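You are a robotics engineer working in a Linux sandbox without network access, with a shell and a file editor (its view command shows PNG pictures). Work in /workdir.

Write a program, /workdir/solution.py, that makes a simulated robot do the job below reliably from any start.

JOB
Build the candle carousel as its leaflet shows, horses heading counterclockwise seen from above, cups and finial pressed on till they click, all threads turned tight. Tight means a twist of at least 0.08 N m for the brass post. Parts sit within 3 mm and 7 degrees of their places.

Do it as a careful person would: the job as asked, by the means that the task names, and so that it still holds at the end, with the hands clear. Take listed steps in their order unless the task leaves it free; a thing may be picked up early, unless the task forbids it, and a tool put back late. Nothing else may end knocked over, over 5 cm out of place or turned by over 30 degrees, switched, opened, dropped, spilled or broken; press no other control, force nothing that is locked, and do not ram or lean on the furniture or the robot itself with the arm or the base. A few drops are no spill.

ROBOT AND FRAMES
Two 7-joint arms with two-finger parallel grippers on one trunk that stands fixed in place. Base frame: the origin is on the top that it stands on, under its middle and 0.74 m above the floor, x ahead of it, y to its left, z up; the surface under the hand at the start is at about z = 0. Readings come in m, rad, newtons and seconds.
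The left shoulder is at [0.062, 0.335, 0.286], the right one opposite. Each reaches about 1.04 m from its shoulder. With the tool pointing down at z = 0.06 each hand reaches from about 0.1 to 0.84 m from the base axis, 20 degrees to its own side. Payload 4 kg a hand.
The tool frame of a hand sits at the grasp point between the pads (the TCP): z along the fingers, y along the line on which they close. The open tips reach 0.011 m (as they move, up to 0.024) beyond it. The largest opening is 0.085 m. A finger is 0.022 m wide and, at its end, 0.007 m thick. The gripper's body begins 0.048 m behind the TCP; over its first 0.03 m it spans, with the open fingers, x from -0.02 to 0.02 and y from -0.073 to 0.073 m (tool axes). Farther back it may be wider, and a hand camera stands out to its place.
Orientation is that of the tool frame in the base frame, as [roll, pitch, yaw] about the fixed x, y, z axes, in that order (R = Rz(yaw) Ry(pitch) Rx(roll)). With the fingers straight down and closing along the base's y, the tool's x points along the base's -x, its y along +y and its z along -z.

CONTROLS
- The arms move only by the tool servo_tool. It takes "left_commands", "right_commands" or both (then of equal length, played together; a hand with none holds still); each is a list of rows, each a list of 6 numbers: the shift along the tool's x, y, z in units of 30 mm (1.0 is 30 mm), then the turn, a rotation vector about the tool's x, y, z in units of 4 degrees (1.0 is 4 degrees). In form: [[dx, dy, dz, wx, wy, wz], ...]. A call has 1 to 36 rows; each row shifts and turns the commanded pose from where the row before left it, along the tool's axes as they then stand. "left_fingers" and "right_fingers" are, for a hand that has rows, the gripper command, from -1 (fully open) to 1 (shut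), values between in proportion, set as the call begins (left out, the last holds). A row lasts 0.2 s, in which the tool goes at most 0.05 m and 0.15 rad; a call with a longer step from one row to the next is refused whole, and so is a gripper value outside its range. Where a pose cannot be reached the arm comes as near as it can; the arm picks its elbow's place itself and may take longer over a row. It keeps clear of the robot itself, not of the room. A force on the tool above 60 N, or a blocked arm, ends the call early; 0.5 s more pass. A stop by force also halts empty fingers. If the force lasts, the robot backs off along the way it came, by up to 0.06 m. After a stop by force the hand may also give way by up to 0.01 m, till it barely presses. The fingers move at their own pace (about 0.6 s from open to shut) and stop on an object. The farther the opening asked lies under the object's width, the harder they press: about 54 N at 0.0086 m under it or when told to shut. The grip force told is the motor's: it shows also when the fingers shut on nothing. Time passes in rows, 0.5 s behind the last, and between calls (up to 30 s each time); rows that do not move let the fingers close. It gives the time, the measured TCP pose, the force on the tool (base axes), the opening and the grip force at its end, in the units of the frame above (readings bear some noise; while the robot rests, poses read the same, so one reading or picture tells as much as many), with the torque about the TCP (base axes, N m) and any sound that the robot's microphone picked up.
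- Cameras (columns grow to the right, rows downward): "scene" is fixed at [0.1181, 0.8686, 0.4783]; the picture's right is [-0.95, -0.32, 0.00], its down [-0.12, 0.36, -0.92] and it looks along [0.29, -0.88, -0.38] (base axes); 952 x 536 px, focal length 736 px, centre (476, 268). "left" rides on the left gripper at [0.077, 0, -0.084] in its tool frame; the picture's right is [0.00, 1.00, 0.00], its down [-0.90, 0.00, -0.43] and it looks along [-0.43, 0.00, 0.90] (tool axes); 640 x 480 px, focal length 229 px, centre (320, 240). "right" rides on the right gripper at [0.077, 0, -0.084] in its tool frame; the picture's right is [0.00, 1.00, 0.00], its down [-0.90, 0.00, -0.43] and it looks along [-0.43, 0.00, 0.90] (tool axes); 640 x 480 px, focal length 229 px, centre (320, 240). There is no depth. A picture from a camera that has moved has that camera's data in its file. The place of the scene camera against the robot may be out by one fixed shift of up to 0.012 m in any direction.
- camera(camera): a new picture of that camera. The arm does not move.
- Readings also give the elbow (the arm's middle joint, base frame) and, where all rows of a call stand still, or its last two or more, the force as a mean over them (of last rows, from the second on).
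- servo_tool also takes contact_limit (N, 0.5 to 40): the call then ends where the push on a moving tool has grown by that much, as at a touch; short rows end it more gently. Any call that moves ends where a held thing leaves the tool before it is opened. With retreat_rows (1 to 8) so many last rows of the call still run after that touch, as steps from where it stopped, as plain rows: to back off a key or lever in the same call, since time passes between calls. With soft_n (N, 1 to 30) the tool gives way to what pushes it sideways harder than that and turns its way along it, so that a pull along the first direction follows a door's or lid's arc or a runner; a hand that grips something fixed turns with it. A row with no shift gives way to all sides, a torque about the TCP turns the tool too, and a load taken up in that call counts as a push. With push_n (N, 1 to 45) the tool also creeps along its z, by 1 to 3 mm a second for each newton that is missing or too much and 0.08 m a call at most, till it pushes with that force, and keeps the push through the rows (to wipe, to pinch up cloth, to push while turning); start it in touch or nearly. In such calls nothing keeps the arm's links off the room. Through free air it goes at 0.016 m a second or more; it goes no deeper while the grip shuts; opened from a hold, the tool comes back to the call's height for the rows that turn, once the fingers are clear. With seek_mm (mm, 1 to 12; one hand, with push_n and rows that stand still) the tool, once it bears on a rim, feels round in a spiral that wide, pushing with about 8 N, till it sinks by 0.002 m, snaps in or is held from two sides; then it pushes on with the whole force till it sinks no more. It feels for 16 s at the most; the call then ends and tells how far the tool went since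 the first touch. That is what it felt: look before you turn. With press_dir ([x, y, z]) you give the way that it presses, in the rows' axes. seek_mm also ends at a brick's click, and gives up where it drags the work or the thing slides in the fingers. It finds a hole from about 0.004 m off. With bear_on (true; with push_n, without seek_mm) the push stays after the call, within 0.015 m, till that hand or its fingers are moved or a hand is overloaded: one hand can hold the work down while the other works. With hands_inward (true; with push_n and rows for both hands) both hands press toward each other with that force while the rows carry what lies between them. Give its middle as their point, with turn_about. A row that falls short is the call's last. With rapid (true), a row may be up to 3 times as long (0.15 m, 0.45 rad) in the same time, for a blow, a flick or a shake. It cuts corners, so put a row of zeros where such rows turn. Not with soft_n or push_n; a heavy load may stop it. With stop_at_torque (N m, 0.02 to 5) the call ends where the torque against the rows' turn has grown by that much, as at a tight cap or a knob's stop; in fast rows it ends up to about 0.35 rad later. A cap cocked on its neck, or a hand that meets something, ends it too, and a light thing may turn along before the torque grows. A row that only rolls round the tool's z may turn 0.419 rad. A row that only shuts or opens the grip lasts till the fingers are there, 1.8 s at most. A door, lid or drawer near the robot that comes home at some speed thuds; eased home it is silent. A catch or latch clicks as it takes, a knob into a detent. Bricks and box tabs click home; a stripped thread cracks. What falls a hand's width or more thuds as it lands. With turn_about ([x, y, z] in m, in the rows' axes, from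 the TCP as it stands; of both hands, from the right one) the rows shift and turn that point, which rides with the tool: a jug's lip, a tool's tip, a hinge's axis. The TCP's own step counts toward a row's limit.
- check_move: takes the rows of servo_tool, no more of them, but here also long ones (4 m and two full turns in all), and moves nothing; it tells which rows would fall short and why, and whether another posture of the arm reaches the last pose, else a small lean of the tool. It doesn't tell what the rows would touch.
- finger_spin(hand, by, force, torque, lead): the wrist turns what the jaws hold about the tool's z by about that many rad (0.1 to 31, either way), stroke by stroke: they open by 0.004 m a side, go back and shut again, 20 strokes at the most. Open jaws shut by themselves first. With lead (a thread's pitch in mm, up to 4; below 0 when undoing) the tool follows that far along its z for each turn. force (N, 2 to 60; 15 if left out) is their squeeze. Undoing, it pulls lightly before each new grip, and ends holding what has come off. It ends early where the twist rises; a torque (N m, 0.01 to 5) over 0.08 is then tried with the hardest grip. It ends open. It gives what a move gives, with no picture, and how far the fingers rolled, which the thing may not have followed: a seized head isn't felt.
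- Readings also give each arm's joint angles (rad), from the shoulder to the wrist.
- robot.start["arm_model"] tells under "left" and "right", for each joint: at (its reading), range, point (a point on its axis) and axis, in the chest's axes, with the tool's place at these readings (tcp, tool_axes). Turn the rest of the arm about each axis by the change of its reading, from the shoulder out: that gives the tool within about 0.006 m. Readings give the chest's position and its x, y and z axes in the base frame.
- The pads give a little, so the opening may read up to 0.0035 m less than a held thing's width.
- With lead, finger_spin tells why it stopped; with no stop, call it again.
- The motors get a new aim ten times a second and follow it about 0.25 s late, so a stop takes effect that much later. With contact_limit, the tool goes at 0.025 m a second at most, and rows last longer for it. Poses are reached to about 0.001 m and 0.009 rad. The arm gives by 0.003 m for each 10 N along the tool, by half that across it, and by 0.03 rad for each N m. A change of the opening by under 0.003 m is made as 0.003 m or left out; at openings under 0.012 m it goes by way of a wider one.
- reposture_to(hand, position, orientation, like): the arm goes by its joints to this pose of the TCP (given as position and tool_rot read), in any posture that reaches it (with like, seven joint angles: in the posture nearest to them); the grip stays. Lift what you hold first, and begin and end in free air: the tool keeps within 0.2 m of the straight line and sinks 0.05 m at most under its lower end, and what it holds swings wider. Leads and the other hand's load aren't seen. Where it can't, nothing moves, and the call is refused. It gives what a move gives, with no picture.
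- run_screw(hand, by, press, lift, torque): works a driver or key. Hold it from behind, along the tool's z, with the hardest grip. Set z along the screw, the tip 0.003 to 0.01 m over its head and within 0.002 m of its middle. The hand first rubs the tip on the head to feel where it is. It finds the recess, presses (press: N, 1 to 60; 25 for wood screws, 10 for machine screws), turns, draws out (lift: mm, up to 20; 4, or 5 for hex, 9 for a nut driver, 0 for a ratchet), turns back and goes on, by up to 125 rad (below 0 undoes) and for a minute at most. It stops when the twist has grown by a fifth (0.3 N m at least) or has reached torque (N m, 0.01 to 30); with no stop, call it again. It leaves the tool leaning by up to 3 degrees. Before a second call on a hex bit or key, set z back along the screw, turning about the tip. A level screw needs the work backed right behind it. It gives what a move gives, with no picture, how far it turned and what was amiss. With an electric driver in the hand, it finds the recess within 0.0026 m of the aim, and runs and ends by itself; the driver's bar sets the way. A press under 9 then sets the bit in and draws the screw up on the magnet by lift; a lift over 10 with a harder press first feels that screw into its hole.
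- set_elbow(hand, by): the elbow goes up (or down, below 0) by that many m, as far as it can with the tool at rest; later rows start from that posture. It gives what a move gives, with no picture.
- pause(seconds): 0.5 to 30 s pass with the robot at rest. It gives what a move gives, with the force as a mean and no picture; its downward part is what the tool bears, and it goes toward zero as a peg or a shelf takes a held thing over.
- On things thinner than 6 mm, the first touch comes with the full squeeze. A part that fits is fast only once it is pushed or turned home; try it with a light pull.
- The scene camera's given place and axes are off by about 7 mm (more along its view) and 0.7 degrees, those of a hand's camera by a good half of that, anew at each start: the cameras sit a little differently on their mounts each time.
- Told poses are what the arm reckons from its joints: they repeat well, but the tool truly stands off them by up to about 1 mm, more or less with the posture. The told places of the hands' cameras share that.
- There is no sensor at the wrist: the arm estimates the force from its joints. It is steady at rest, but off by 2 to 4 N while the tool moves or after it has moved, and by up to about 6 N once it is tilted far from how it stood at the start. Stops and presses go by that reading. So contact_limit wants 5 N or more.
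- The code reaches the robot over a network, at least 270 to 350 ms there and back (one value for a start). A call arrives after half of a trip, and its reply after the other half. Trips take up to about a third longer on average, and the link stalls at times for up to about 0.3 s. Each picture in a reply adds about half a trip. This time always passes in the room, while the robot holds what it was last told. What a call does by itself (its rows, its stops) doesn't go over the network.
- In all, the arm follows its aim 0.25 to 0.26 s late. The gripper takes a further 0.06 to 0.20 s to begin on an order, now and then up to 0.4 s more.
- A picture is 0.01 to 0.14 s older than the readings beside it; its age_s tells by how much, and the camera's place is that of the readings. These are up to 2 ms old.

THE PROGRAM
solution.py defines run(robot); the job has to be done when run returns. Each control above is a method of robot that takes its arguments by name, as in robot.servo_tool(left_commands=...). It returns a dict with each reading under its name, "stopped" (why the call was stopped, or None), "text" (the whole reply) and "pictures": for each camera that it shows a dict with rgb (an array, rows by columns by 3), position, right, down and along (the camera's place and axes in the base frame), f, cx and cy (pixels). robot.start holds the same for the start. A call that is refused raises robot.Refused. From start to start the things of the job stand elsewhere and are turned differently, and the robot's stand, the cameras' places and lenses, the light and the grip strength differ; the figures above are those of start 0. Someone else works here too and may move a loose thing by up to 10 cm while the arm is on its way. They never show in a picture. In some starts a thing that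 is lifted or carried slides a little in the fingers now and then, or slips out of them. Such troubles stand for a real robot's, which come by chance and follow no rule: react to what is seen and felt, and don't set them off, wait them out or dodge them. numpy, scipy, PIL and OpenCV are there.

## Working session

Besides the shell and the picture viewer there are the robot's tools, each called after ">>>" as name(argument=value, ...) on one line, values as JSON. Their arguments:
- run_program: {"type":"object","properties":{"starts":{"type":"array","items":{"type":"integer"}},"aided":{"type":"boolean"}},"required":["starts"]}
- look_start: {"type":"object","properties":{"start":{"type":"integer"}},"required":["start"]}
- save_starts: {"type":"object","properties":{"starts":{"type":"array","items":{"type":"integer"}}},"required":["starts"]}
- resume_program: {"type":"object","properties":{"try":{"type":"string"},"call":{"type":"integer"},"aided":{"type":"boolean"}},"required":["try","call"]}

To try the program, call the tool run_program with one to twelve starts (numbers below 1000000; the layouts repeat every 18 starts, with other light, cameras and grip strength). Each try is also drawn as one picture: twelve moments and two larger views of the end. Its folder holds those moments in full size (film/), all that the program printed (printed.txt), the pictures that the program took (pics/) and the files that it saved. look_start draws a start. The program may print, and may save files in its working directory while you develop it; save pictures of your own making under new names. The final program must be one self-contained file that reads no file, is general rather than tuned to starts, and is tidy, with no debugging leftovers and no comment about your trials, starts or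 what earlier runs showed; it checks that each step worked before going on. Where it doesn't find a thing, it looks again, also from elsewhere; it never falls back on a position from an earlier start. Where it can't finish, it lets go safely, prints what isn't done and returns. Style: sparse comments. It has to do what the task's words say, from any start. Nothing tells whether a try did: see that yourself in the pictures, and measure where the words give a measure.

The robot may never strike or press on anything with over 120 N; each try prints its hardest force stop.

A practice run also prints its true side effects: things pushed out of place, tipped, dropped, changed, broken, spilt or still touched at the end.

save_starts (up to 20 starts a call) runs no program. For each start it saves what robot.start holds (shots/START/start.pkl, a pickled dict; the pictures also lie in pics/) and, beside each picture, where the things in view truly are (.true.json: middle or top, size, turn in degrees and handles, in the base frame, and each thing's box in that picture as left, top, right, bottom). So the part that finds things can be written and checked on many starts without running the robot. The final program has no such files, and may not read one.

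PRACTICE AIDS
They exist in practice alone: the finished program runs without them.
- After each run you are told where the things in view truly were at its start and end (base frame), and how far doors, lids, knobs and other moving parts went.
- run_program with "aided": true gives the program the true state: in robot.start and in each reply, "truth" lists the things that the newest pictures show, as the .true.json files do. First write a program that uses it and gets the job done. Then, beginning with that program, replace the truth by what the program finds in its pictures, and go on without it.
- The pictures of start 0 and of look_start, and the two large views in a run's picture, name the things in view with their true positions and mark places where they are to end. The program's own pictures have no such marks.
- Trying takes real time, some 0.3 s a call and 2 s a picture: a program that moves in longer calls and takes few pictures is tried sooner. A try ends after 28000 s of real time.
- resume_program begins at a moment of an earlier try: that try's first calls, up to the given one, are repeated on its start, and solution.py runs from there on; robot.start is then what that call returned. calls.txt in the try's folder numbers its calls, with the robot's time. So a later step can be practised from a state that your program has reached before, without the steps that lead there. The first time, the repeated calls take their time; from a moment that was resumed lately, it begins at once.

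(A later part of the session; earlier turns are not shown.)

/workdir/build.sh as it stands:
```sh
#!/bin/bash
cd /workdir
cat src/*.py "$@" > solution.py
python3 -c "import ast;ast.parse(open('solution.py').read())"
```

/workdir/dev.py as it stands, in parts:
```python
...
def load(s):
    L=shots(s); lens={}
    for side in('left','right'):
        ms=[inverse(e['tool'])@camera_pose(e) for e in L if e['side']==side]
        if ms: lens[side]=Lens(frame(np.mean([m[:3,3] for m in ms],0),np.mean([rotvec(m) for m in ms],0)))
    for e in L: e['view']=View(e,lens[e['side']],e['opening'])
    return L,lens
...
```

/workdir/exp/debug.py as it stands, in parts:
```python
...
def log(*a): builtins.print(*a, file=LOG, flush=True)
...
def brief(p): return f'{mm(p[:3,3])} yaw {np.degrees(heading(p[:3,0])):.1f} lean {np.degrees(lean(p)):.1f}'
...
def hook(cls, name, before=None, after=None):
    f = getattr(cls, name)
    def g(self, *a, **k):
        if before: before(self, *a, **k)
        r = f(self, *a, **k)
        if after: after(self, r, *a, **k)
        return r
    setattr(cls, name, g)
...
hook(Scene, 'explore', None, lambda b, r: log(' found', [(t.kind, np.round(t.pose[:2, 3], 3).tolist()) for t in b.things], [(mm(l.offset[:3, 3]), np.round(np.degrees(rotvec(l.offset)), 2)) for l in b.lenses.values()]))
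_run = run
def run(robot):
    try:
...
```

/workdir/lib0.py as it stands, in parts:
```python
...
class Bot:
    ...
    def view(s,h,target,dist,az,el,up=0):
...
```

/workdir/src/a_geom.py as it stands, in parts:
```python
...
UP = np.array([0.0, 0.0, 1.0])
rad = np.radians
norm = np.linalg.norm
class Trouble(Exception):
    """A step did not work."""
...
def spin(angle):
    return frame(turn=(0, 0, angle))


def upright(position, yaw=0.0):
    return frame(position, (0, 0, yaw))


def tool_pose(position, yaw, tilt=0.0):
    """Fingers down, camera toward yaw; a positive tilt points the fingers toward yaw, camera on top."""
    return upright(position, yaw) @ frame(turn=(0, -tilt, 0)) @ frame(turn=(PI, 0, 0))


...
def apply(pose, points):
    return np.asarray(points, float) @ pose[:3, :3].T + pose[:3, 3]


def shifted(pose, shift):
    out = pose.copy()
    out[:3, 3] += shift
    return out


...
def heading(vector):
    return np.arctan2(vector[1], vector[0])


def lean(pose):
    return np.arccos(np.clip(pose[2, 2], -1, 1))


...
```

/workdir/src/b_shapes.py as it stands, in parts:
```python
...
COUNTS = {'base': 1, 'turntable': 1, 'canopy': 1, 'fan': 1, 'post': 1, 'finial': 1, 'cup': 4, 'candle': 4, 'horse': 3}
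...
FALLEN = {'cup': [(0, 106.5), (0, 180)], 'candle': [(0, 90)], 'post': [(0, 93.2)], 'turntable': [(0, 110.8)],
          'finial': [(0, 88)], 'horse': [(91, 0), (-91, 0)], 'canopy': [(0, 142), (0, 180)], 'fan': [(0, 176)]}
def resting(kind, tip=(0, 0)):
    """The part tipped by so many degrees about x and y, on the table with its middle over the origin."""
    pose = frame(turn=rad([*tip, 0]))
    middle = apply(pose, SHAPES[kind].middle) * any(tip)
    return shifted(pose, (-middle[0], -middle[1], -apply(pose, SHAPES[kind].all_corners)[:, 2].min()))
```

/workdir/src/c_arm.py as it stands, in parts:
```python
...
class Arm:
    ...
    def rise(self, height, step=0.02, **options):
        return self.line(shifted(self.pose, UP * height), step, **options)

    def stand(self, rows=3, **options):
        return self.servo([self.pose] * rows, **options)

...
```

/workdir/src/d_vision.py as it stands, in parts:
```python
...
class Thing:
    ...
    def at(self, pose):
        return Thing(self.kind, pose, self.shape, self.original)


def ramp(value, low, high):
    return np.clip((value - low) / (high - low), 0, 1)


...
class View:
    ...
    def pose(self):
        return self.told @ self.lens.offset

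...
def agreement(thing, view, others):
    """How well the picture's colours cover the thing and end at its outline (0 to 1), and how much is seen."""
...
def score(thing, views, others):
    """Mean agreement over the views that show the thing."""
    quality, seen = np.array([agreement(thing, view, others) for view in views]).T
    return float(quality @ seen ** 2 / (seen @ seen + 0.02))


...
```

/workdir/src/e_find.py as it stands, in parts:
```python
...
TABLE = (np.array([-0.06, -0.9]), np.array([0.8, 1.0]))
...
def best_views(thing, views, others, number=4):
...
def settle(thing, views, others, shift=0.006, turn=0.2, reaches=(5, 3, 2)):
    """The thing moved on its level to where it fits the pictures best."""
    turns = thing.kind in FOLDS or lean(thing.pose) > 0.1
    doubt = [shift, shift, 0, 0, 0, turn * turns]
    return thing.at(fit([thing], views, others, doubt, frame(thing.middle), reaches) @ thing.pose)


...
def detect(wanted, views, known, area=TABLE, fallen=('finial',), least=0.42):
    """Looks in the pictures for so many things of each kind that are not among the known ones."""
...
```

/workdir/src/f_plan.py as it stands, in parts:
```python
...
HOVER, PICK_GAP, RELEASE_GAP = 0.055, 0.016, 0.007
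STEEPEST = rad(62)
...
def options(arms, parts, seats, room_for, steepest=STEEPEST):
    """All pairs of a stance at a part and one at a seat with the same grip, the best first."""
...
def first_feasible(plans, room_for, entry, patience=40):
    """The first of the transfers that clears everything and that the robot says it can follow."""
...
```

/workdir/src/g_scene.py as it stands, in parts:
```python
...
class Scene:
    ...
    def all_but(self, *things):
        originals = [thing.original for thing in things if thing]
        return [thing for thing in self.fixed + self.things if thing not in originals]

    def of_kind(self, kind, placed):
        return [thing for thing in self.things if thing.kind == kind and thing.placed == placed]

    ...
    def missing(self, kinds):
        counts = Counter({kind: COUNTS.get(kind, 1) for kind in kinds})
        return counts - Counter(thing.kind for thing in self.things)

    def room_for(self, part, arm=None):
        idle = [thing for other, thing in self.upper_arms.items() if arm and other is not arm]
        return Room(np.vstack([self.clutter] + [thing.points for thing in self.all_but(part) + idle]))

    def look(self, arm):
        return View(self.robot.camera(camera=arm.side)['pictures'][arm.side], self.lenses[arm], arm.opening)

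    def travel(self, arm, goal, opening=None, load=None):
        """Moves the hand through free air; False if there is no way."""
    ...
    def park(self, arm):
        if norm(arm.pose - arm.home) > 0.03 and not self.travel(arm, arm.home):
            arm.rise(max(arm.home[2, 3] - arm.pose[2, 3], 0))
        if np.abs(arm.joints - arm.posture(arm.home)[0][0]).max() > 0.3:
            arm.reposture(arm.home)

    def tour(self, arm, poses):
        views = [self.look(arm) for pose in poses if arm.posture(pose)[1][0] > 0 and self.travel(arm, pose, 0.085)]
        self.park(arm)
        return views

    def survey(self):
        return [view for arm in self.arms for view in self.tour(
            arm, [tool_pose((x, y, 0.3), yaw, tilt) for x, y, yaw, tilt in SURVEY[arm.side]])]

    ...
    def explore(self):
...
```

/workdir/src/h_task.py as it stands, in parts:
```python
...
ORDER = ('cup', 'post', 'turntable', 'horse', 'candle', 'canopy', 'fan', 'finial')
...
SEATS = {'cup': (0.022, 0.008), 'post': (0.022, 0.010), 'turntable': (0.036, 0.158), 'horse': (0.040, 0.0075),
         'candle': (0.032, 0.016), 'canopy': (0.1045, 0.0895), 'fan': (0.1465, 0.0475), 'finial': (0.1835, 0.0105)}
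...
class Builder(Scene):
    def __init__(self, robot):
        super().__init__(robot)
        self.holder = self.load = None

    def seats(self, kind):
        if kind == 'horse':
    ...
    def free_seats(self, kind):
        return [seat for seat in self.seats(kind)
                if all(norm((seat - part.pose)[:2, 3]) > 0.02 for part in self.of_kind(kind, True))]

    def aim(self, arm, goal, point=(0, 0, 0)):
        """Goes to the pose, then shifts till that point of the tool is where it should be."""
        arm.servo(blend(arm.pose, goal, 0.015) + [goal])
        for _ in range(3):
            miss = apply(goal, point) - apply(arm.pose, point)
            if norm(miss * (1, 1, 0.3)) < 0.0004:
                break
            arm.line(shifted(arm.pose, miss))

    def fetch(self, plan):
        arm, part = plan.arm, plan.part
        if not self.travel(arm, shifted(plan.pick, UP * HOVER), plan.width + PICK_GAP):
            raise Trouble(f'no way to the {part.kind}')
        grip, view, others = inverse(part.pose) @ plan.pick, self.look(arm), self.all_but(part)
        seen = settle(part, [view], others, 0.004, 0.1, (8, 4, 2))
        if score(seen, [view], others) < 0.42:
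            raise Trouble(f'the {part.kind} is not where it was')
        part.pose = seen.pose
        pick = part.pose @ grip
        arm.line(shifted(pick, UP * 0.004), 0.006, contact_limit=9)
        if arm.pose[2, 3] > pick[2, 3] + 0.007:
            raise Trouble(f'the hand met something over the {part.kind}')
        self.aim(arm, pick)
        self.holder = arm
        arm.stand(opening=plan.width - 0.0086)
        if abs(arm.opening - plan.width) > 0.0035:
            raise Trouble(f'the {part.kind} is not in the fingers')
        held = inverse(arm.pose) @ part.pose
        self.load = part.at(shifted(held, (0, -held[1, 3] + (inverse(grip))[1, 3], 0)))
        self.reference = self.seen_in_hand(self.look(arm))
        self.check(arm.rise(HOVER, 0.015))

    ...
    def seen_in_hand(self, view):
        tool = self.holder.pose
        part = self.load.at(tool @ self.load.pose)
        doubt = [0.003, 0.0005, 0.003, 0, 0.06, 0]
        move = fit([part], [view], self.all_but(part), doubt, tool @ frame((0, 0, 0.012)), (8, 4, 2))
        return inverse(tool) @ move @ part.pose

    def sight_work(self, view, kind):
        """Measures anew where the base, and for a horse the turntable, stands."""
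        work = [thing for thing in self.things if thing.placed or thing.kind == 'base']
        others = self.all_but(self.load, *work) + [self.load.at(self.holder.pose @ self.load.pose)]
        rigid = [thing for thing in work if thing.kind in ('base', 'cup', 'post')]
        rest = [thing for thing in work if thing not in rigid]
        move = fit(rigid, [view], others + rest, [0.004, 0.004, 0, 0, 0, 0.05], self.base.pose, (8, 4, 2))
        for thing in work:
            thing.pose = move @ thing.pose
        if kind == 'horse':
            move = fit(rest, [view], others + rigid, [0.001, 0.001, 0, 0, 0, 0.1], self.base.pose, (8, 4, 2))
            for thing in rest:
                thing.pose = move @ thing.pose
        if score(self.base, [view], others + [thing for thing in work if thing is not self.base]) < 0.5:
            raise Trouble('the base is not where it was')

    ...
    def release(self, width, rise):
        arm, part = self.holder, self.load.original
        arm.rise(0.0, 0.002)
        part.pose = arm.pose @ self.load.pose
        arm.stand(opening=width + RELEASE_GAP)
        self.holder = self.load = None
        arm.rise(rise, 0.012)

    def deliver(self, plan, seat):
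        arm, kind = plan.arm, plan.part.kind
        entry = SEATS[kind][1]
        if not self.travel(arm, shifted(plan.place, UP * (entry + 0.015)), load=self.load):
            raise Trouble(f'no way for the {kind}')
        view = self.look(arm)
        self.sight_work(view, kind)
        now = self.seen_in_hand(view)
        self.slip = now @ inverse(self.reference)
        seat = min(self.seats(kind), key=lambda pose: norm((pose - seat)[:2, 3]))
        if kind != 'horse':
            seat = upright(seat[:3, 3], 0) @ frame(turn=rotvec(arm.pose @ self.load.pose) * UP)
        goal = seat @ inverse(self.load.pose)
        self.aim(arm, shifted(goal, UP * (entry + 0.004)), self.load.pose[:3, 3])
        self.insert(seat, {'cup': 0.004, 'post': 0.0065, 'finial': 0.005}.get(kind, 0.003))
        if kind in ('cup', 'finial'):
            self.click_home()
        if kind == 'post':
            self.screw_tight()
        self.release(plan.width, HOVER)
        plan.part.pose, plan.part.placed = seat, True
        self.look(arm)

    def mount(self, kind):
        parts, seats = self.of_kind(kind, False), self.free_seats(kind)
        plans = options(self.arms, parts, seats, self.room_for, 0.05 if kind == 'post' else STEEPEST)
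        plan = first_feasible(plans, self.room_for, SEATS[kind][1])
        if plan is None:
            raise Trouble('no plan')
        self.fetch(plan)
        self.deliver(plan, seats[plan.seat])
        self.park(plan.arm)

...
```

```bash
cd /workdir && cat >> src/g_scene.py <<'EOF'

    def move_work(self, move):
        for thing in self.things:
            if thing.placed or thing.kind == 'base':
                thing.pose = move @ thing.pose

    def review(self, views, area):
        """Brings the loose things up to date with the pictures, and looks in them for the missing ones."""
        for thing in [thing for thing in self.things if not thing.placed and thing.kind != 'base']:
            others = self.all_but(thing)
            shown = [view for view in best_views(thing, views, others) if agreement(thing, view, others)[1] > 0.6
                     and norm(thing.middle - view.pose[:3, 3]) < 0.5]
            if shown:
                seen = settle(thing, shown, others)
                if score(seen, shown, others) < 0.42:
                    self.things.remove(thing)
                elif len(shown) > 1:
                    thing.pose = seen.pose
        if self.missing(COUNTS):
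            self.things += detect(self.missing(COUNTS), views, self.all_but(), area, fallen=COUNTS)

    def look_round(self, arm, centre):
        """Pictures of a spot from several sides."""
        views = []
        for arm in sorted(self.arms, key=lambda other: other is not arm):
            facing = heading(centre - arm.shoulder)
            if len(views) < 3:
                views += self.tour(arm, [tool_pose((*(centre + offset)[:2], 0.23), facing + angle)
                                         for angle in rad([-135, -45, 45, 135])
                                         for offset in [apply(spin(facing + angle), (0.07, 0, 0))]])
        return views

    def search(self, arm, centre):
        self.review(self.look_round(arm, centre), (centre[:2] - 0.3, centre[:2] + 0.3))
        if self.missing(COUNTS):
            self.review(self.survey(), TABLE)
EOF
python3 - <<'EOF'
s=open('/workdir/src/h_task.py').read()
a=s.index('    def mount(self, kind):')
s=s[:a]+'''    def set_down(self, plan, spot):
        arm = plan.arm
        if not self.travel(arm, shifted(plan.place, UP * 0.015), load=self.load):
            raise Trouble(f'no way for the {plan.part.kind}')
        self.slip = self.seen_in_hand(self.look(arm))
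        arm.rise(-self.load.at(arm.pose @ self.load.pose).bottom - 0.003, 0.002, contact_limit=5)
        self.release(plan.width, HOVER)

    def free_spots(self, part):
        """Places on the table within easy reach, the roomiest first."""
        points = self.room_for(part).points
        spots = np.array(list(itertools.product(np.arange(0.16, 0.5, 0.02), np.arange(-0.5, 0.7, 0.02))))
        room = np.minimum(cdist(spots, points[points[:, 2] < 0.15, :2]).min(1) - part.shape.radius, 0.06)
        reach = cdist(spots, [arm.shoulder[:2] for arm in self.arms])
        worth = room - 0.1 * (ramp(reach, 0.62, 0.8) + ramp(reach, 0.3, 0.15)).sum(1) * 0.2
        chosen = []
        for spot in spots[np.argsort(-worth)][room[np.argsort(-worth)] > 0.01]:
            if all(norm(spot - other) > 0.09 for other in chosen):
                chosen.append(spot)
        return chosen[:6]

    def staging(self, parts, seats, steepest):
        """A transfer to a free spot from which the part can be taken to a seat."""
        kind = parts[0].kind
        for part in parts:
            rests = [resting(kind)] + [resting(kind, tip) for tip in FALLEN[kind][:1] if kind != 'horse' and lean(part.pose) > 0.1]
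            for spot in self.free_spots(part):
                stops = [part.at(upright((*spot, 0), yaw) @ rest) for rest in rests
                         for yaw in rad(np.arange(0, 360, 30 if kind == 'horse' or lean(rest) > 0.1 else 360))]
                onward = options(self.arms, stops, seats, self.room_for, steepest)
                there = options(self.arms, [part], [stop.pose for stop in stops], self.room_for)
                both = [([plan for plan in there if plan.seat == number], [plan for plan in onward if plan.part is stop])
                        for number, stop in enumerate(stops)]
                both = sorted((pair for pair in both if all(pair)), key=lambda pair: pair[0][0].charge + pair[1][0].charge)
                for first, second in both[:4]:
                    second = first_feasible(second, self.room_for, SEATS[kind][1], 6)
                    first = second and first_feasible(first, self.room_for, 0, 10)
                    if first:
                        return first, stops[first.seat].pose
        raise Trouble(f'no way to get the {kind} to its place')

    def mount(self, kind):
        parts, seats = self.of_kind(kind, False), self.free_seats(kind)
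        if not parts:
            raise Trouble(f'a {kind} is missing')
        steepest = 0.05 if kind == 'post' else STEEPEST
        plans = [plan for plan in options(self.arms, parts, seats, self.room_for, steepest) if plan.width < 0.04]
        plan = first_feasible(plans, self.room_for, SEATS[kind][1])
        if plan:
            self.fetch(plan)
            self.deliver(plan, seats[plan.seat])
        else:
            plan, spot = self.staging(parts, seats, steepest)
            self.fetch(plan)
            self.set_down(plan, spot)
        self.park(plan.arm)

    def recover(self):
        """Frees the hand after a mishap and looks afresh at where things are."""
        arm = self.active
        centre = arm.pose[:3, 3]
        if self.holder:
            arm.stand(opening=min(arm.opening + 0.02, 0.085))
            if self.load:
                self.things.remove(self.load.original)
            self.holder = self.load = None
        arm.rise(max(0.2 - arm.pose[2, 3], 0.02))
        self.search(arm, centre)

    def build(self):
        mishaps = 0
        for kind in ORDER:
            while self.free_seats(kind):
                try:
                    self.mount(kind)
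                except Trouble as trouble:
                    print('Trying again:', trouble)
                    mishaps += 1
                    if mishaps > 5:
                        raise
                    self.recover()


def run(robot):
    builder = Builder(robot)
    builder.explore()
    builder.build()
'''
s=s.replace("        self.holder = self.load = None\n\n    def seats","        self.active, self.holder, self.load = self.arms[0], None, None\n\n    def seats")
s=s.replace("        arm, part = plan.arm, plan.part\n        if not","        arm, part = plan.arm, plan.part\n        self.active = arm\n        if not")
s=s.replace("def aim(self, arm, goal, point=(0, 0, 0)):","def aim(self, arm, goal, within, point=(0, 0, 0)):").replace("< 0.0004:","< within:")
s=s.replace("self.aim(arm, pick)","self.aim(arm, pick, 0.0006 if part.kind == 'post' else 0.0015)").replace("(entry + 0.004)), self.load.pose[:3, 3])","(entry + 0.004)), 0.0006, self.load.pose[:3, 3])")
s=s.replace("""        for thing in work:
            thing.pose = move @ thing.pose
        if kind""","""        self.move_work(move)
        if kind""")
open('/workdir/src/h_task.py','w').write(s)
s=open('/workdir/exp/debug.py').read()
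s=s.replace("_run = run\n","""hook(Scene, 'review', None, lambda b, r, *a: log(' review', [(t.kind, np.round(t.pose[:2, 3], 3).tolist(), int(np.degrees(lean(t.pose)))) for t in b.things if not t.placed], 'missing', dict(b.missing(COUNTS))))
hook(Builder, 'set_down', None, lambda b, r, p, s: log(' set down', brief(p.part.pose)))
def print(*a): log('PRINT', *a); builtins.print(*a)
_run = run
""")
open('/workdir/exp/debug.py','w').write(s)
EOF
./build.sh exp/debug.py; echo /workdir/runs/016_start2/state119.pkl > resume.txt
cat > lg.sh <<'EOF'
#!/bin/bash
# lg.sh RUN [from-pattern]: log without plain travel lines
grep -v -E "camera|servo (left|right)=[0-9]+ (fingers=[-0-9.]+ )?t[0-9]+ .* w[0-9.]+ +$" /workdir/runs/$1/log.txt | sed 's/stopped in row/row/; s/the force on the tool changed by as much/touch/; s/  */ /g' | cut -c1-${2:-230}
EOF
chmod +x lg.sh
```

```text
(no output)
```

>>> resume_program(try="016_start2", call=119, aided=true)

```text
start 2: the program ran to its end; ended at 1356 s after 434 calls; force stops 0; side effects: none; picture: runs/017_start2/film.png
truly, at the start (base frame, m): carousel base middle [0.333, 0.07, 0.016], turned -90.0 degrees; carousel turntable middle [0.309, 0.297, 0.067], turned 74.0 degrees; carousel horse middle [0.185, 0.218, 0.029], turned -170.0 degrees; carousel horse middle [0.116, 0.247, 0.029], turned 75.0 degrees; carousel horse middle [0.306, 0.46, 0.029], turned -118.0 degrees; striped canopy middle [0.483, 0.25, 0.021], turned -90.0 degrees; wooden fan middle [0.433, -0.155, 0.013], turned -80.0 degrees; short red candle middle [0.19, 0.003, 0.027], turned -160.0 degrees; short red candle middle [0.204, -0.285, 0.027], turned -155.0 degrees; short red candle middle [0.194, -0.065, 0.027], turned 177.0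 degrees; brass post middle [0.53, 0.394, 0.086], turned 17.0 degrees; yellow finial middle [0.492, 0.141, 0.012], turned -76.0 degrees; candle cup middle [0.102, 0.052, 0.013], turned -37.0 degrees; candle cup middle [0.218, -0.13, 0.013], turned -11.0 degrees; candle cup middle [0.069, -0.184, 0.013], turned 152.0 degrees; candle cup middle [0.135, -0.147, 0.013], turned -106.0 degrees
truly, at the end (base frame, m): carousel base middle [0.333, 0.078, 0.016], turned -91.0 degrees; carousel turntable middle [0.333, 0.078, 0.103], turned 44.0 degrees; carousel horse middle [0.295, 0.068, 0.069], turned -76.0 degrees; carousel horse middle [0.36, 0.05, 0.069], turned 44.0 degrees; striped canopy middle [0.333, 0.078, 0.127], turned 119.0 degrees; wooden fan middle [0.334, 0.078, 0.161], turned -106.0 degrees; short red candle middle [0.392, 0.017, 0.061], turned -162.0 degrees; short red candle middle [0.275, 0.138, 0.061], turned 128.0 degrees; short red candle middle [0.272, 0.019, 0.061], turned 28.0 degrees; yellow finial middle [0.492, 0.141, 0.012], turned -76.0 degrees; candle cup middle [0.275, 0.138, 0.035], turned -118.0 degrees; candle cup middle [0.392, 0.017, 0.035], turned 110.0 degrees; candle cup middle [0.393, 0.136, 0.035], turned 136.0 degrees; candle cup middle [0.273, 0.019, 0.035], turned -92.0 degrees; fountain base middle [0.333, -0.63, 0.054], turned -90.0 degrees; steel tower middle [0.443, -0.445, 0.066], turned -90.0 degrees
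Trying again: the cup is not in the fingers
Trying again: the horse is not where it was
Trying again: the base is not where it was
Trying again: a fan is missing
Trying again: a fan is missing
Trying again: a fan is missing
CRASH ~~~~~~~~~^^^^^^
  File "solution.py", line 1482, in g
    r = f(self, *a, **k)
  File "solution.py", line 1401, in mount
    raise Trouble(f'a {kind} is missing')
<run_path>.Trouble: a fan is missing
```

```bash
cd /workdir && ./lg.sh 017_start2 250 | grep -v "^ review" | awk '/== post/{p=1} p' | sed 's/ yaw [-0-9.]* lean 0.0//g' | head -120
```

```text
== post state175 real 324
 plan left charge 0.00 part [529.8 392.9 0. ] tilts 0/0 cam 0.0 w 0.0118
 #179 servo left=9 contact_limit=9 t428 [530.5 392.8 144.9] F [-2. 1. 1.] w27.5 
 in hand: d [-3.1 -0.3 1.5] [ 0. -0.6 -0. ] score 0.86 TRUTH [530. 394. 86.] z [0.0, 0.172] yaw 17.0 tilt 0 (mine [530.7 393.2 86. ])
 fetched [530.7 393. 0. ] TRUTH [530. 394. 86.] z [0.0, 0.172] yaw 17.0 tilt 0 (mine [530.7 393. 86. ])
 base [332.9 73.5 -0. ] TRUTH [333. 73. 16.] z [0.0, 0.032] yaw -90.0 tilt 0 (mine [332.9 73.5 16. ])
 in hand: d [-3.9 0.2 2.2] [ 0. -0.7 -0. ] score 0.83 TRUTH [335. 74. 133.] z [0.047, 0.219] yaw -133.0 tilt 0 (mine [334. 73.6 133.3])
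 insert at [332.9 73.5 22. ] foot [333.3 73.7 36.1] yaw -150.1 lean 0.2
 #189 servo left=10 contact_limit=6 t445 [332.2 73.3 167. ] F [-3. 1. 2.] w11.9 row 8 (left hand): touch 
 inserted, foot [332.6 74.1 26. ] yaw -150.1 lean 0.3
 #190 finge by=12 force=20 torque=0.13 lead=1 t501 [333.4 74.7 164.9] F [-1. 0. 0.] w18.9 {'fingers rolled': 12.008, 'strokes': 6}
 #191 finge by=12 force=20 torque=0.13 lead=1 t541 [334.4 74.8 163. ] F [-1. 1. 1.] w18.4 the twist at the wrist rose to the torque asked for {'fingers rolled': 6.44, 'strokes': 5}
 placed TRUTH [335. 75. 108.] z [0.022, 0.194] yaw -128.0 tilt 0 (mine [332.9 73.5 108. ])
== turntable state196 real 462
 plan right charge 2.25 part [308.6 296.6 0. ] tilts 10/10 cam 0.2 w 0.019
 #201 servo right=9 contact_limit=9 t564 [309.3 294.3 131.3] F [-0. 0. 0.] w35.6 
 in hand: d [-0.1 1.7 -0.7] [ 0. -0.4 -0. ] score 0.90 TRUTH [310. 296. 67.] z [0.0, 0.134] yaw 74.0 tilt 0 (mine [309.5 296.9 67. ])
 fetched [309.8 296.8 0. ] TRUTH [310. 296. 67.] z [0.0, 0.134] yaw 74.0 tilt 0 (mine [309.8 296.8 67. ])
 base [336.1 75. -0. ] TRUTH [335. 75. 16.] z [0.0, 0.032] yaw -91.0 tilt 0 (mine [336.1 75. 16. ])
 in hand: d [ 0.4 1.1 -0.4] [-0. -0.2 0. ] score 0.92 TRUTH [333. 72. 275.] z [0.208, 0.343] yaw 44.0 tilt 1 (mine [332.6 73. 274.8])
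 insert at [336.1 75. 36. ] foot [336. 75.4 198.8] yaw 44.5 lean 0.1
 #210 servo right=21 contact_limit=6 t582 [334.4 74.5 243.5] F [ 1. -0. -1.] w19.2 
 #211 servo right=21 contact_limit=6 t588 [334.9 74.2 164.5] F [-1. -0. 1.] w19.2 row 21 (right hand): the force on the tool changed by as mu 
 inserted, foot [335.7 75.3 36.2] yaw 44.5 lean 0.2
 placed TRUTH [335. 75. 103.] z [0.036, 0.17] yaw 44.0 tilt 0 (mine [336.1 75. 103. ])
 #217 repos t601 [ 309.8 -580.3 355.6] F [-0. 0. -1.] w26.5 
== horse state217 real 514
 plan right charge 5.06 part [184.2 217.8 0. ] tilts 30/30 cam 0.5 w 0.012
 #222 servo right=9 contact_limit=9 t615 [206. 220.7 55.1] F [ 1. 2. -1.] w26.5 
 in hand: d [-4.3 -0. -0.6] [ 0. -6.3 -0. ] score 0.79 TRUTH [185. 218. 29.] z [0.0, 0.057] yaw -170.0 tilt 0 (mine [186. 217.8 28.5])
 fetched [186.5 217.8 0. ] TRUTH [185. 218. 29.] z [0.0, 0.057] yaw -170.0 tilt 0 (mine [186. 217.7 28.5])
 base [336.7 75.4 -0. ] TRUTH [335. 75. 16.] z [0.0, 0.032] yaw -91.0 tilt 0 (mine [336.7 75.4 16. ]) [336.9 75.1 36. ]TRUTH [335. 75. 103.] z [0.036, 0.17] yaw 44.0 tilt 0 (mine [336.9 75.1 103. ])
 in hand: d [-3.8 0.1 -1.4] [-0. -6. -0.] score 0.69 TRUTH [345. 113. 91.] z [0.062, 0.119] yaw 165.0 tilt 1 (mine [345.8 112.7 90. ])
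 insert at [347.5 112.8 40. ] foot [347.5 112.3 52.1] yaw 164.4 lean 0.2
 #230 servo right=9 contact_limit=6 t630 [364.7 107.1 89.9] F [ 1. -0. -0.] w11.9 row 9 (right hand): the force on the tool changed by as muc 
 inserted, foot [347.2 112.4 40.1] yaw 164.4 lean 0.2
 placed TRUTH [346. 112. 69.] z [0.04, 0.098] yaw 165.0 tilt 0 (mine [347. 112.9 68.5])
== horse state235 real 566
 plan left charge 6.28 part [305.8 459.7 -0. ] tilts 30/30 cam -0.5 w 0.012
 #239 servo left=9 contact_limit=9 t650 [314.5 475.5 54.4] F [-1. 2. 0.] w27.5 
 in hand: d [ 1.9 -0.3 -1.4] [-0. 3.7 -0. ] score 0.40 TRUTH [306. 460. 29.] z [0.0, 0.057] yaw -118.0 tilt 1 (mine [305.5 458.9 28.5])
 fetched [305.5 459.4 -0. ] TRUTH [306. 460. 29.] z [0.0, 0.057] yaw -118.0 tilt 1 (mine [305.3 459. 28.5])
 base [333.9 75.6 -0. ] TRUTH [335. 75. 16.] z [0.0, 0.032] yaw -91.0 tilt 0 (mine [333.9 75.6 16. ]) [334.1 75.6 36. ]TRUTH [335. 75. 103.] z [0.036, 0.17] yaw 44.0 tilt 0 (mine [334.1 75.6 103. ])
 in hand: d [-0.6 0.5 -0.6] [-0. -1.7 0. ] score 0.50 TRUTH [364. 48. 90.] z [0.061, 0.119] yaw 45.0 tilt 1 (mine [363.7 48.5 90. ])
 insert at [361.2 47.4 40. ] foot [360.5 47. 52.4] yaw 43.7 lean 0.2
 #251 servo left=9 contact_limit=6 t674 [348.1 34.3 96.8] F [-0. -1. 3.] w11.9 row 6 (left hand): touch 
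 #252 servo left=5 push_n=8 seek_mm=3 t692 [345.1 36.3 90.2] F [ 1. -4. 9.] w11.9 {'the left tool went since the first touch': [-0.0023, 0.0019, -0.0002]}
 #253 servo left=2 contact_limit=6 t693 [345.8 37.8 90.6] F [ 2. -3. 2.] w11.9 row 2 (left hand): touch 
 inserted, foot [359.3 50.5 40.2] yaw 44.7 lean 0.7
 placed TRUTH [360. 51. 69.] z [0.04, 0.098] yaw 44.0 tilt 0 (mine [361.6 47.7 68.5])
 #259 repos t708 [310.1 580.2 356. ] F [-1. 0. 0.] w19.7 
== horse state259 real 703
 plan right charge 7.31 part [115.9 247.1 0. ] tilts 30/30 cam 0.5 w 0.012
PRINT Trying again: the horse is not where it was
== horse state272 real 736
 plan right charge 7.39 part [115.9 247.2 -0. ] tilts 30/30 cam -0.5 w 0.012
 #277 servo right=9 contact_limit=9 t768 [112.4 229. 54.3] F [ 0. 0. -0.] w28.4 
 in hand: d [-0.6 -0.8 0.8] [-0. -0.3 0. ] score 0.40 TRUTH [117. 246. 29.] z [0.0, 0.057] yaw 76.0 tilt 0 (mine [117.7 247.3 28.5])
 fetched [117. 247. -0.] TRUTH [117. 246. 29.] z [0.0, 0.057] yaw 76.0 tilt 0 (mine [117.1 247.5 28.5])
 base [333.9 78. -0. ] TRUTH [333. 78. 16.] z [0.0, 0.032] yaw -91.0 tilt 0 (mine [333.9 78. 16. ]) [333.4 78. 36. ]TRUTH [333. 78. 103.] z [0.036, 0.17] yaw 45.0 tilt 0 (mine [333.4 78. 103. ])
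 in hand: d [ 1.6 1. -3.6] [-0. 1.1 -0. ] score 0.63 TRUTH [297. 68. 92.] z [0.063, 0.121] yaw -76.0 tilt 1 (mine [296.8 66.3 91.3])
 insert at [295.5 68.4 40. ] foot [295.2 68.1 51.8] yaw -75.9 lean 0.1
 #288 servo right=8 contact_limit=6 t789 [290.3 86.3 95.6] F [ 0. -0. 2.] w11.9 row 6 (right hand): the force on the tool changed by as muc 
 #289 servo right=5 push_n=8 seek_mm=3 t792 [290.6 85.6 89.4] F [-0. 0. 2.] w11.9 row 5 (right hand): it sank and bears again, or is held fro {'the right tool went since the first touch': [-0.0001, -0.001, -0.0062]}
 #290 servo right=2 contact_limit=6 t794 [290.6 85.8 89.4] F [-0. -0. 2.] w11.9 row 2 (right hand): the force on the tool changed by as muc 
 inserted, foot [295.3 67.7 39.7] yaw -75.9 lean 0.1
 placed TRUTH [295. 68. 69.] z [0.04, 0.098] yaw -76.0 tilt 0 (mine [295.6 67.9 68.5])
 #296 repos t809 [ 309.7 -580.5 356. ] F [ 0. 0. -0.] w19.7 
== candle state296 real 823
 plan right charge 0.00 part [166.5 106.9 0. ] tilts 0/0 cam 0.0 w 0.0135
 #300 servo right=9 contact_limit=9 t823 [167.6 106.5 55.8] F [-1. -0. -0.] w29.7 
 in hand: d [-0.9 0.2 3.8] [-0. 3.3 -0. ] score 0.78 TRUTH [167. 106. 27.] z [0.0, 0.053] yaw -87.0 tilt 0 (mine [167.2 106.4 25.8])
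 fetched [167.2 106.5 0. ] TRUTH [167. 106. 27.] z [0.0, 0.053] yaw -87.0 tilt 0 (mine [167.2 106.5 25.8])
 base [334. 78.2 -0. ] TRUTH [333. 78. 16.] z [0.0, 0.032] yaw -91.0 tilt 0 (mine [334. 78.2 16. ])
 in hand: d [ 1.4 -0.7 -3.5] [ 0. -0.5 0. ] score 0.77 TRUTH [393. 19. 88.] z [0.062, 0.115] yaw -162.0 tilt 0 (mine [393. 19.3 87.2])
 insert at [392.6 18. 32. ] foot [393.1 17.8 52. ] yaw -75.5 lean 0.4
 #309 servo right=12 contact_limit=6 t839 [392.3 18.1 99.4] F [-0. -1. 1.] w14.0 row 5 (right hand): the force on the tool changed by as muc 
 #310 servo right=5 push_n=8 seek_mm=3 t842 [391.5 16.9 86.9] F [ 1. -1. 1.] w14.0 row 5 (right hand): it sank and bears again, or is held fro {'the right tool went since the first touch': [-0.0007, -0.0012, -0.0127]}
 #311 servo right=4 contact_limit=6 t844 [391.6 17.1 86.9] F [ 1. -1. 1.] w14.0 row 4 (right hand): the force on the tool changed by as muc 
 inserted, foot [391.6 16.7 34.1] yaw -75.5 lean 0.4
 placed TRUTH [392. 17. 61.] z [0.034, 0.087] yaw -162.0 tilt 0 (mine [392.6 18. 57.8])
== candle state316 real 868
 plan left charge 0.00 part [194. -64.3 0. ] tilts 0/0 cam 0.0 w 0.0135
 #320 servo left=9 contact_limit=9 t869 [193.6 -64.2 55.9] F [-0. 0. 2.] w29.2 
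 in hand: d [-0.6 0.3 1.2] [-0. 1. -0.] score 0.83 TRUTH [194. -65. 27.] z [0.0, 0.053] yaw 177.0 tilt 0 (mine [193.5 -64.6 25.8])
 fetched [193.5 -64.5 0. ] TRUTH [194. -65. 27.] z [0.0, 0.053] yaw 177.0 tilt 0 (mine [193.5 -64.5 25.8])
 base [332.6 77.8 -0. ] TRUTH [333. 78. 16.] z [0.0, 0.032] yaw -91.0 tilt 0 (mine [332.6 77.8 16. ])
 in hand: d [ 3.5 0.3 -5.2] [-0. -1.8 0. ] score 0.80 TRUTH [274. 20. 90.] z [0.063, 0.116] yaw 27.0 tilt 0 (mine [274.1 20.9 89.2])
 insert at [272.2 19.4 32. ] foot [271.7 19.2 51.6] yaw -149.9 lean 0.2
 #329 servo left=12 contact_limit=6 t886 [271.5 19.3 86.7] F [-0. 1. 2.] w14.0 row 11 (left hand): the force on the tool changed by as muc 
 inserted, foot [272.1 19.4 34.4] yaw -149.9 lean 0.2
 placed TRUTH [272. 19. 61.] z [0.034, 0.087] yaw 28.0 tilt 0 (mine [272.2 19.4 57.8])
 #335 repos t902 [309.7 579.8 355.8] F [ 0. 1. -1.] w20.5 
== candle state335 real 917
 plan right charge 0.00 part [189.7 3. 0. ] tilts 0/0 cam 0.0 w 0.0135
 #339 servo right=9 contact_limit=9 t915 [191.2 3.3 56.2] F [ 0. -1. -0.] w29.7 
 in hand: d [ 0.8 -0.1 -1. ] [-0. 0. 0.] score 0.77 TRUTH [190. 3. 27.] z [0.0, 0.053] yaw -160.0 tilt 0 (mine [190.8 3.1 25.8])
 fetched [190.8 3. 0. ] TRUTH [190. 3. 27.] z [0.0, 0.053] yaw -160.0 tilt 0 (mine [190.8 3. 25.8])
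 base [333.9 77.6 -0. ] TRUTH [333. 78. 16.] z [0.0, 0.032] yaw -91.0 tilt 0 (mine [333.9 77.6 16. ])
 in hand: d [ 2. -0. -2.9] [0. 0.8 0. ] score 0.72 TRUTH [392. 137. 89.] z [0.062, 0.115] yaw -161.0 tilt 0 (mine [392.6 136.8 87.4])
 insert at [394.2 136.1 32. ] foot [394.1 136.3 52.2] yaw -0.5 lean 0.2
 #347 servo right=13 contact_limit=6 t931 [393.5 136.4 86.1] F [ 0. -1. 1.] w14.0 row 13 (right hand): the force on the tool changed by as mu 
 inserted, foot [393.7 136.3 33.6] yaw -0.5 lean 0.2
 placed TRUTH [393. 136. 61.] z [0.034, 0.087] yaw -161.0 tilt 0 (mine [394.2 136.1 57.8])
== candle state352 real 953
 plan left charge 1.24 part [ 202.8 -284.9 0. ] tilts 0/0 cam 0.0 w 0.0135
 #357 servo left=9 contact_limit=9 t957 [ 203.2 -285.9 56.4] F [-0. 0. 2.] w29.7 
 in hand: d [-1.4 -0.2 2.9] [-0. 1.9 -0. ] score 0.83 TRUTH [ 204. -285. 27.] z [0.0, 0.053] yaw -155.0 tilt 0 (mine [ 202.4 -285.3 25.8])
 fetched [ 202.4 -285.2 0. ] TRUTH [ 204. -285. 27.] z [0.0, 0.053] yaw -155.0 tilt 0 (mine [ 202.4 -285.2 25.8])
 base [332.1 78. -0. ] TRUTH [333. 78. 16.] z [0.0, 0.032] yaw -91.0 tilt 0 (mine [332.1 78. 16. ])
 in hand: d [ 2.2 0.4 -3.5] [ 0. -0.9 0. ] score 0.84 TRUTH [276. 137. 91.] z [0.064, 0.117] yaw 128.0 tilt 0 (mine [275.3 137.2 89.7])
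 insert at [273.8 138.4 32. ] foot [273.9 138.6 51.4] yaw -76.1 lean 0.1
 #365 servo left=12 contact_limit=6 t975 [274. 138.1 85.9] F [-0. 0. 2.] w14.0 row 12 (left hand): the force on the tool changed by as muc 
 inserted, foot [273.6 138. 34.2] yaw -76.1 lean 0.1
 placed TRUTH [275. 138. 61.] z [0.034, 0.087] yaw 128.0 tilt 0 (mine [273.8 138.4 57.8])
== canopy state370 real 995
 plan left charge 2.09 part [482.4 249.7 0. ] tilts 0/0 cam 0.0 w 0.0288
 #374 servo left=9 contact_limit=9 t992 [482.3 249.7 57.7] F [0. 0. 2.] w44.3 
 in hand: d [-0.2 -0.1 0.1] [ 0. -0.2 -0. ] score 0.72 TRUTH [483. 250. 21.] z [0.0, 0.042] yaw -90.0 tilt 0 (mine [482.2 249.3 21. ])
 fetched [482.2 249.7 0. ] TRUTH [483. 250. 21.] z [0.0, 0.042] yaw -90.0 tilt 0 (mine [482.2 249.7 21. ])
```

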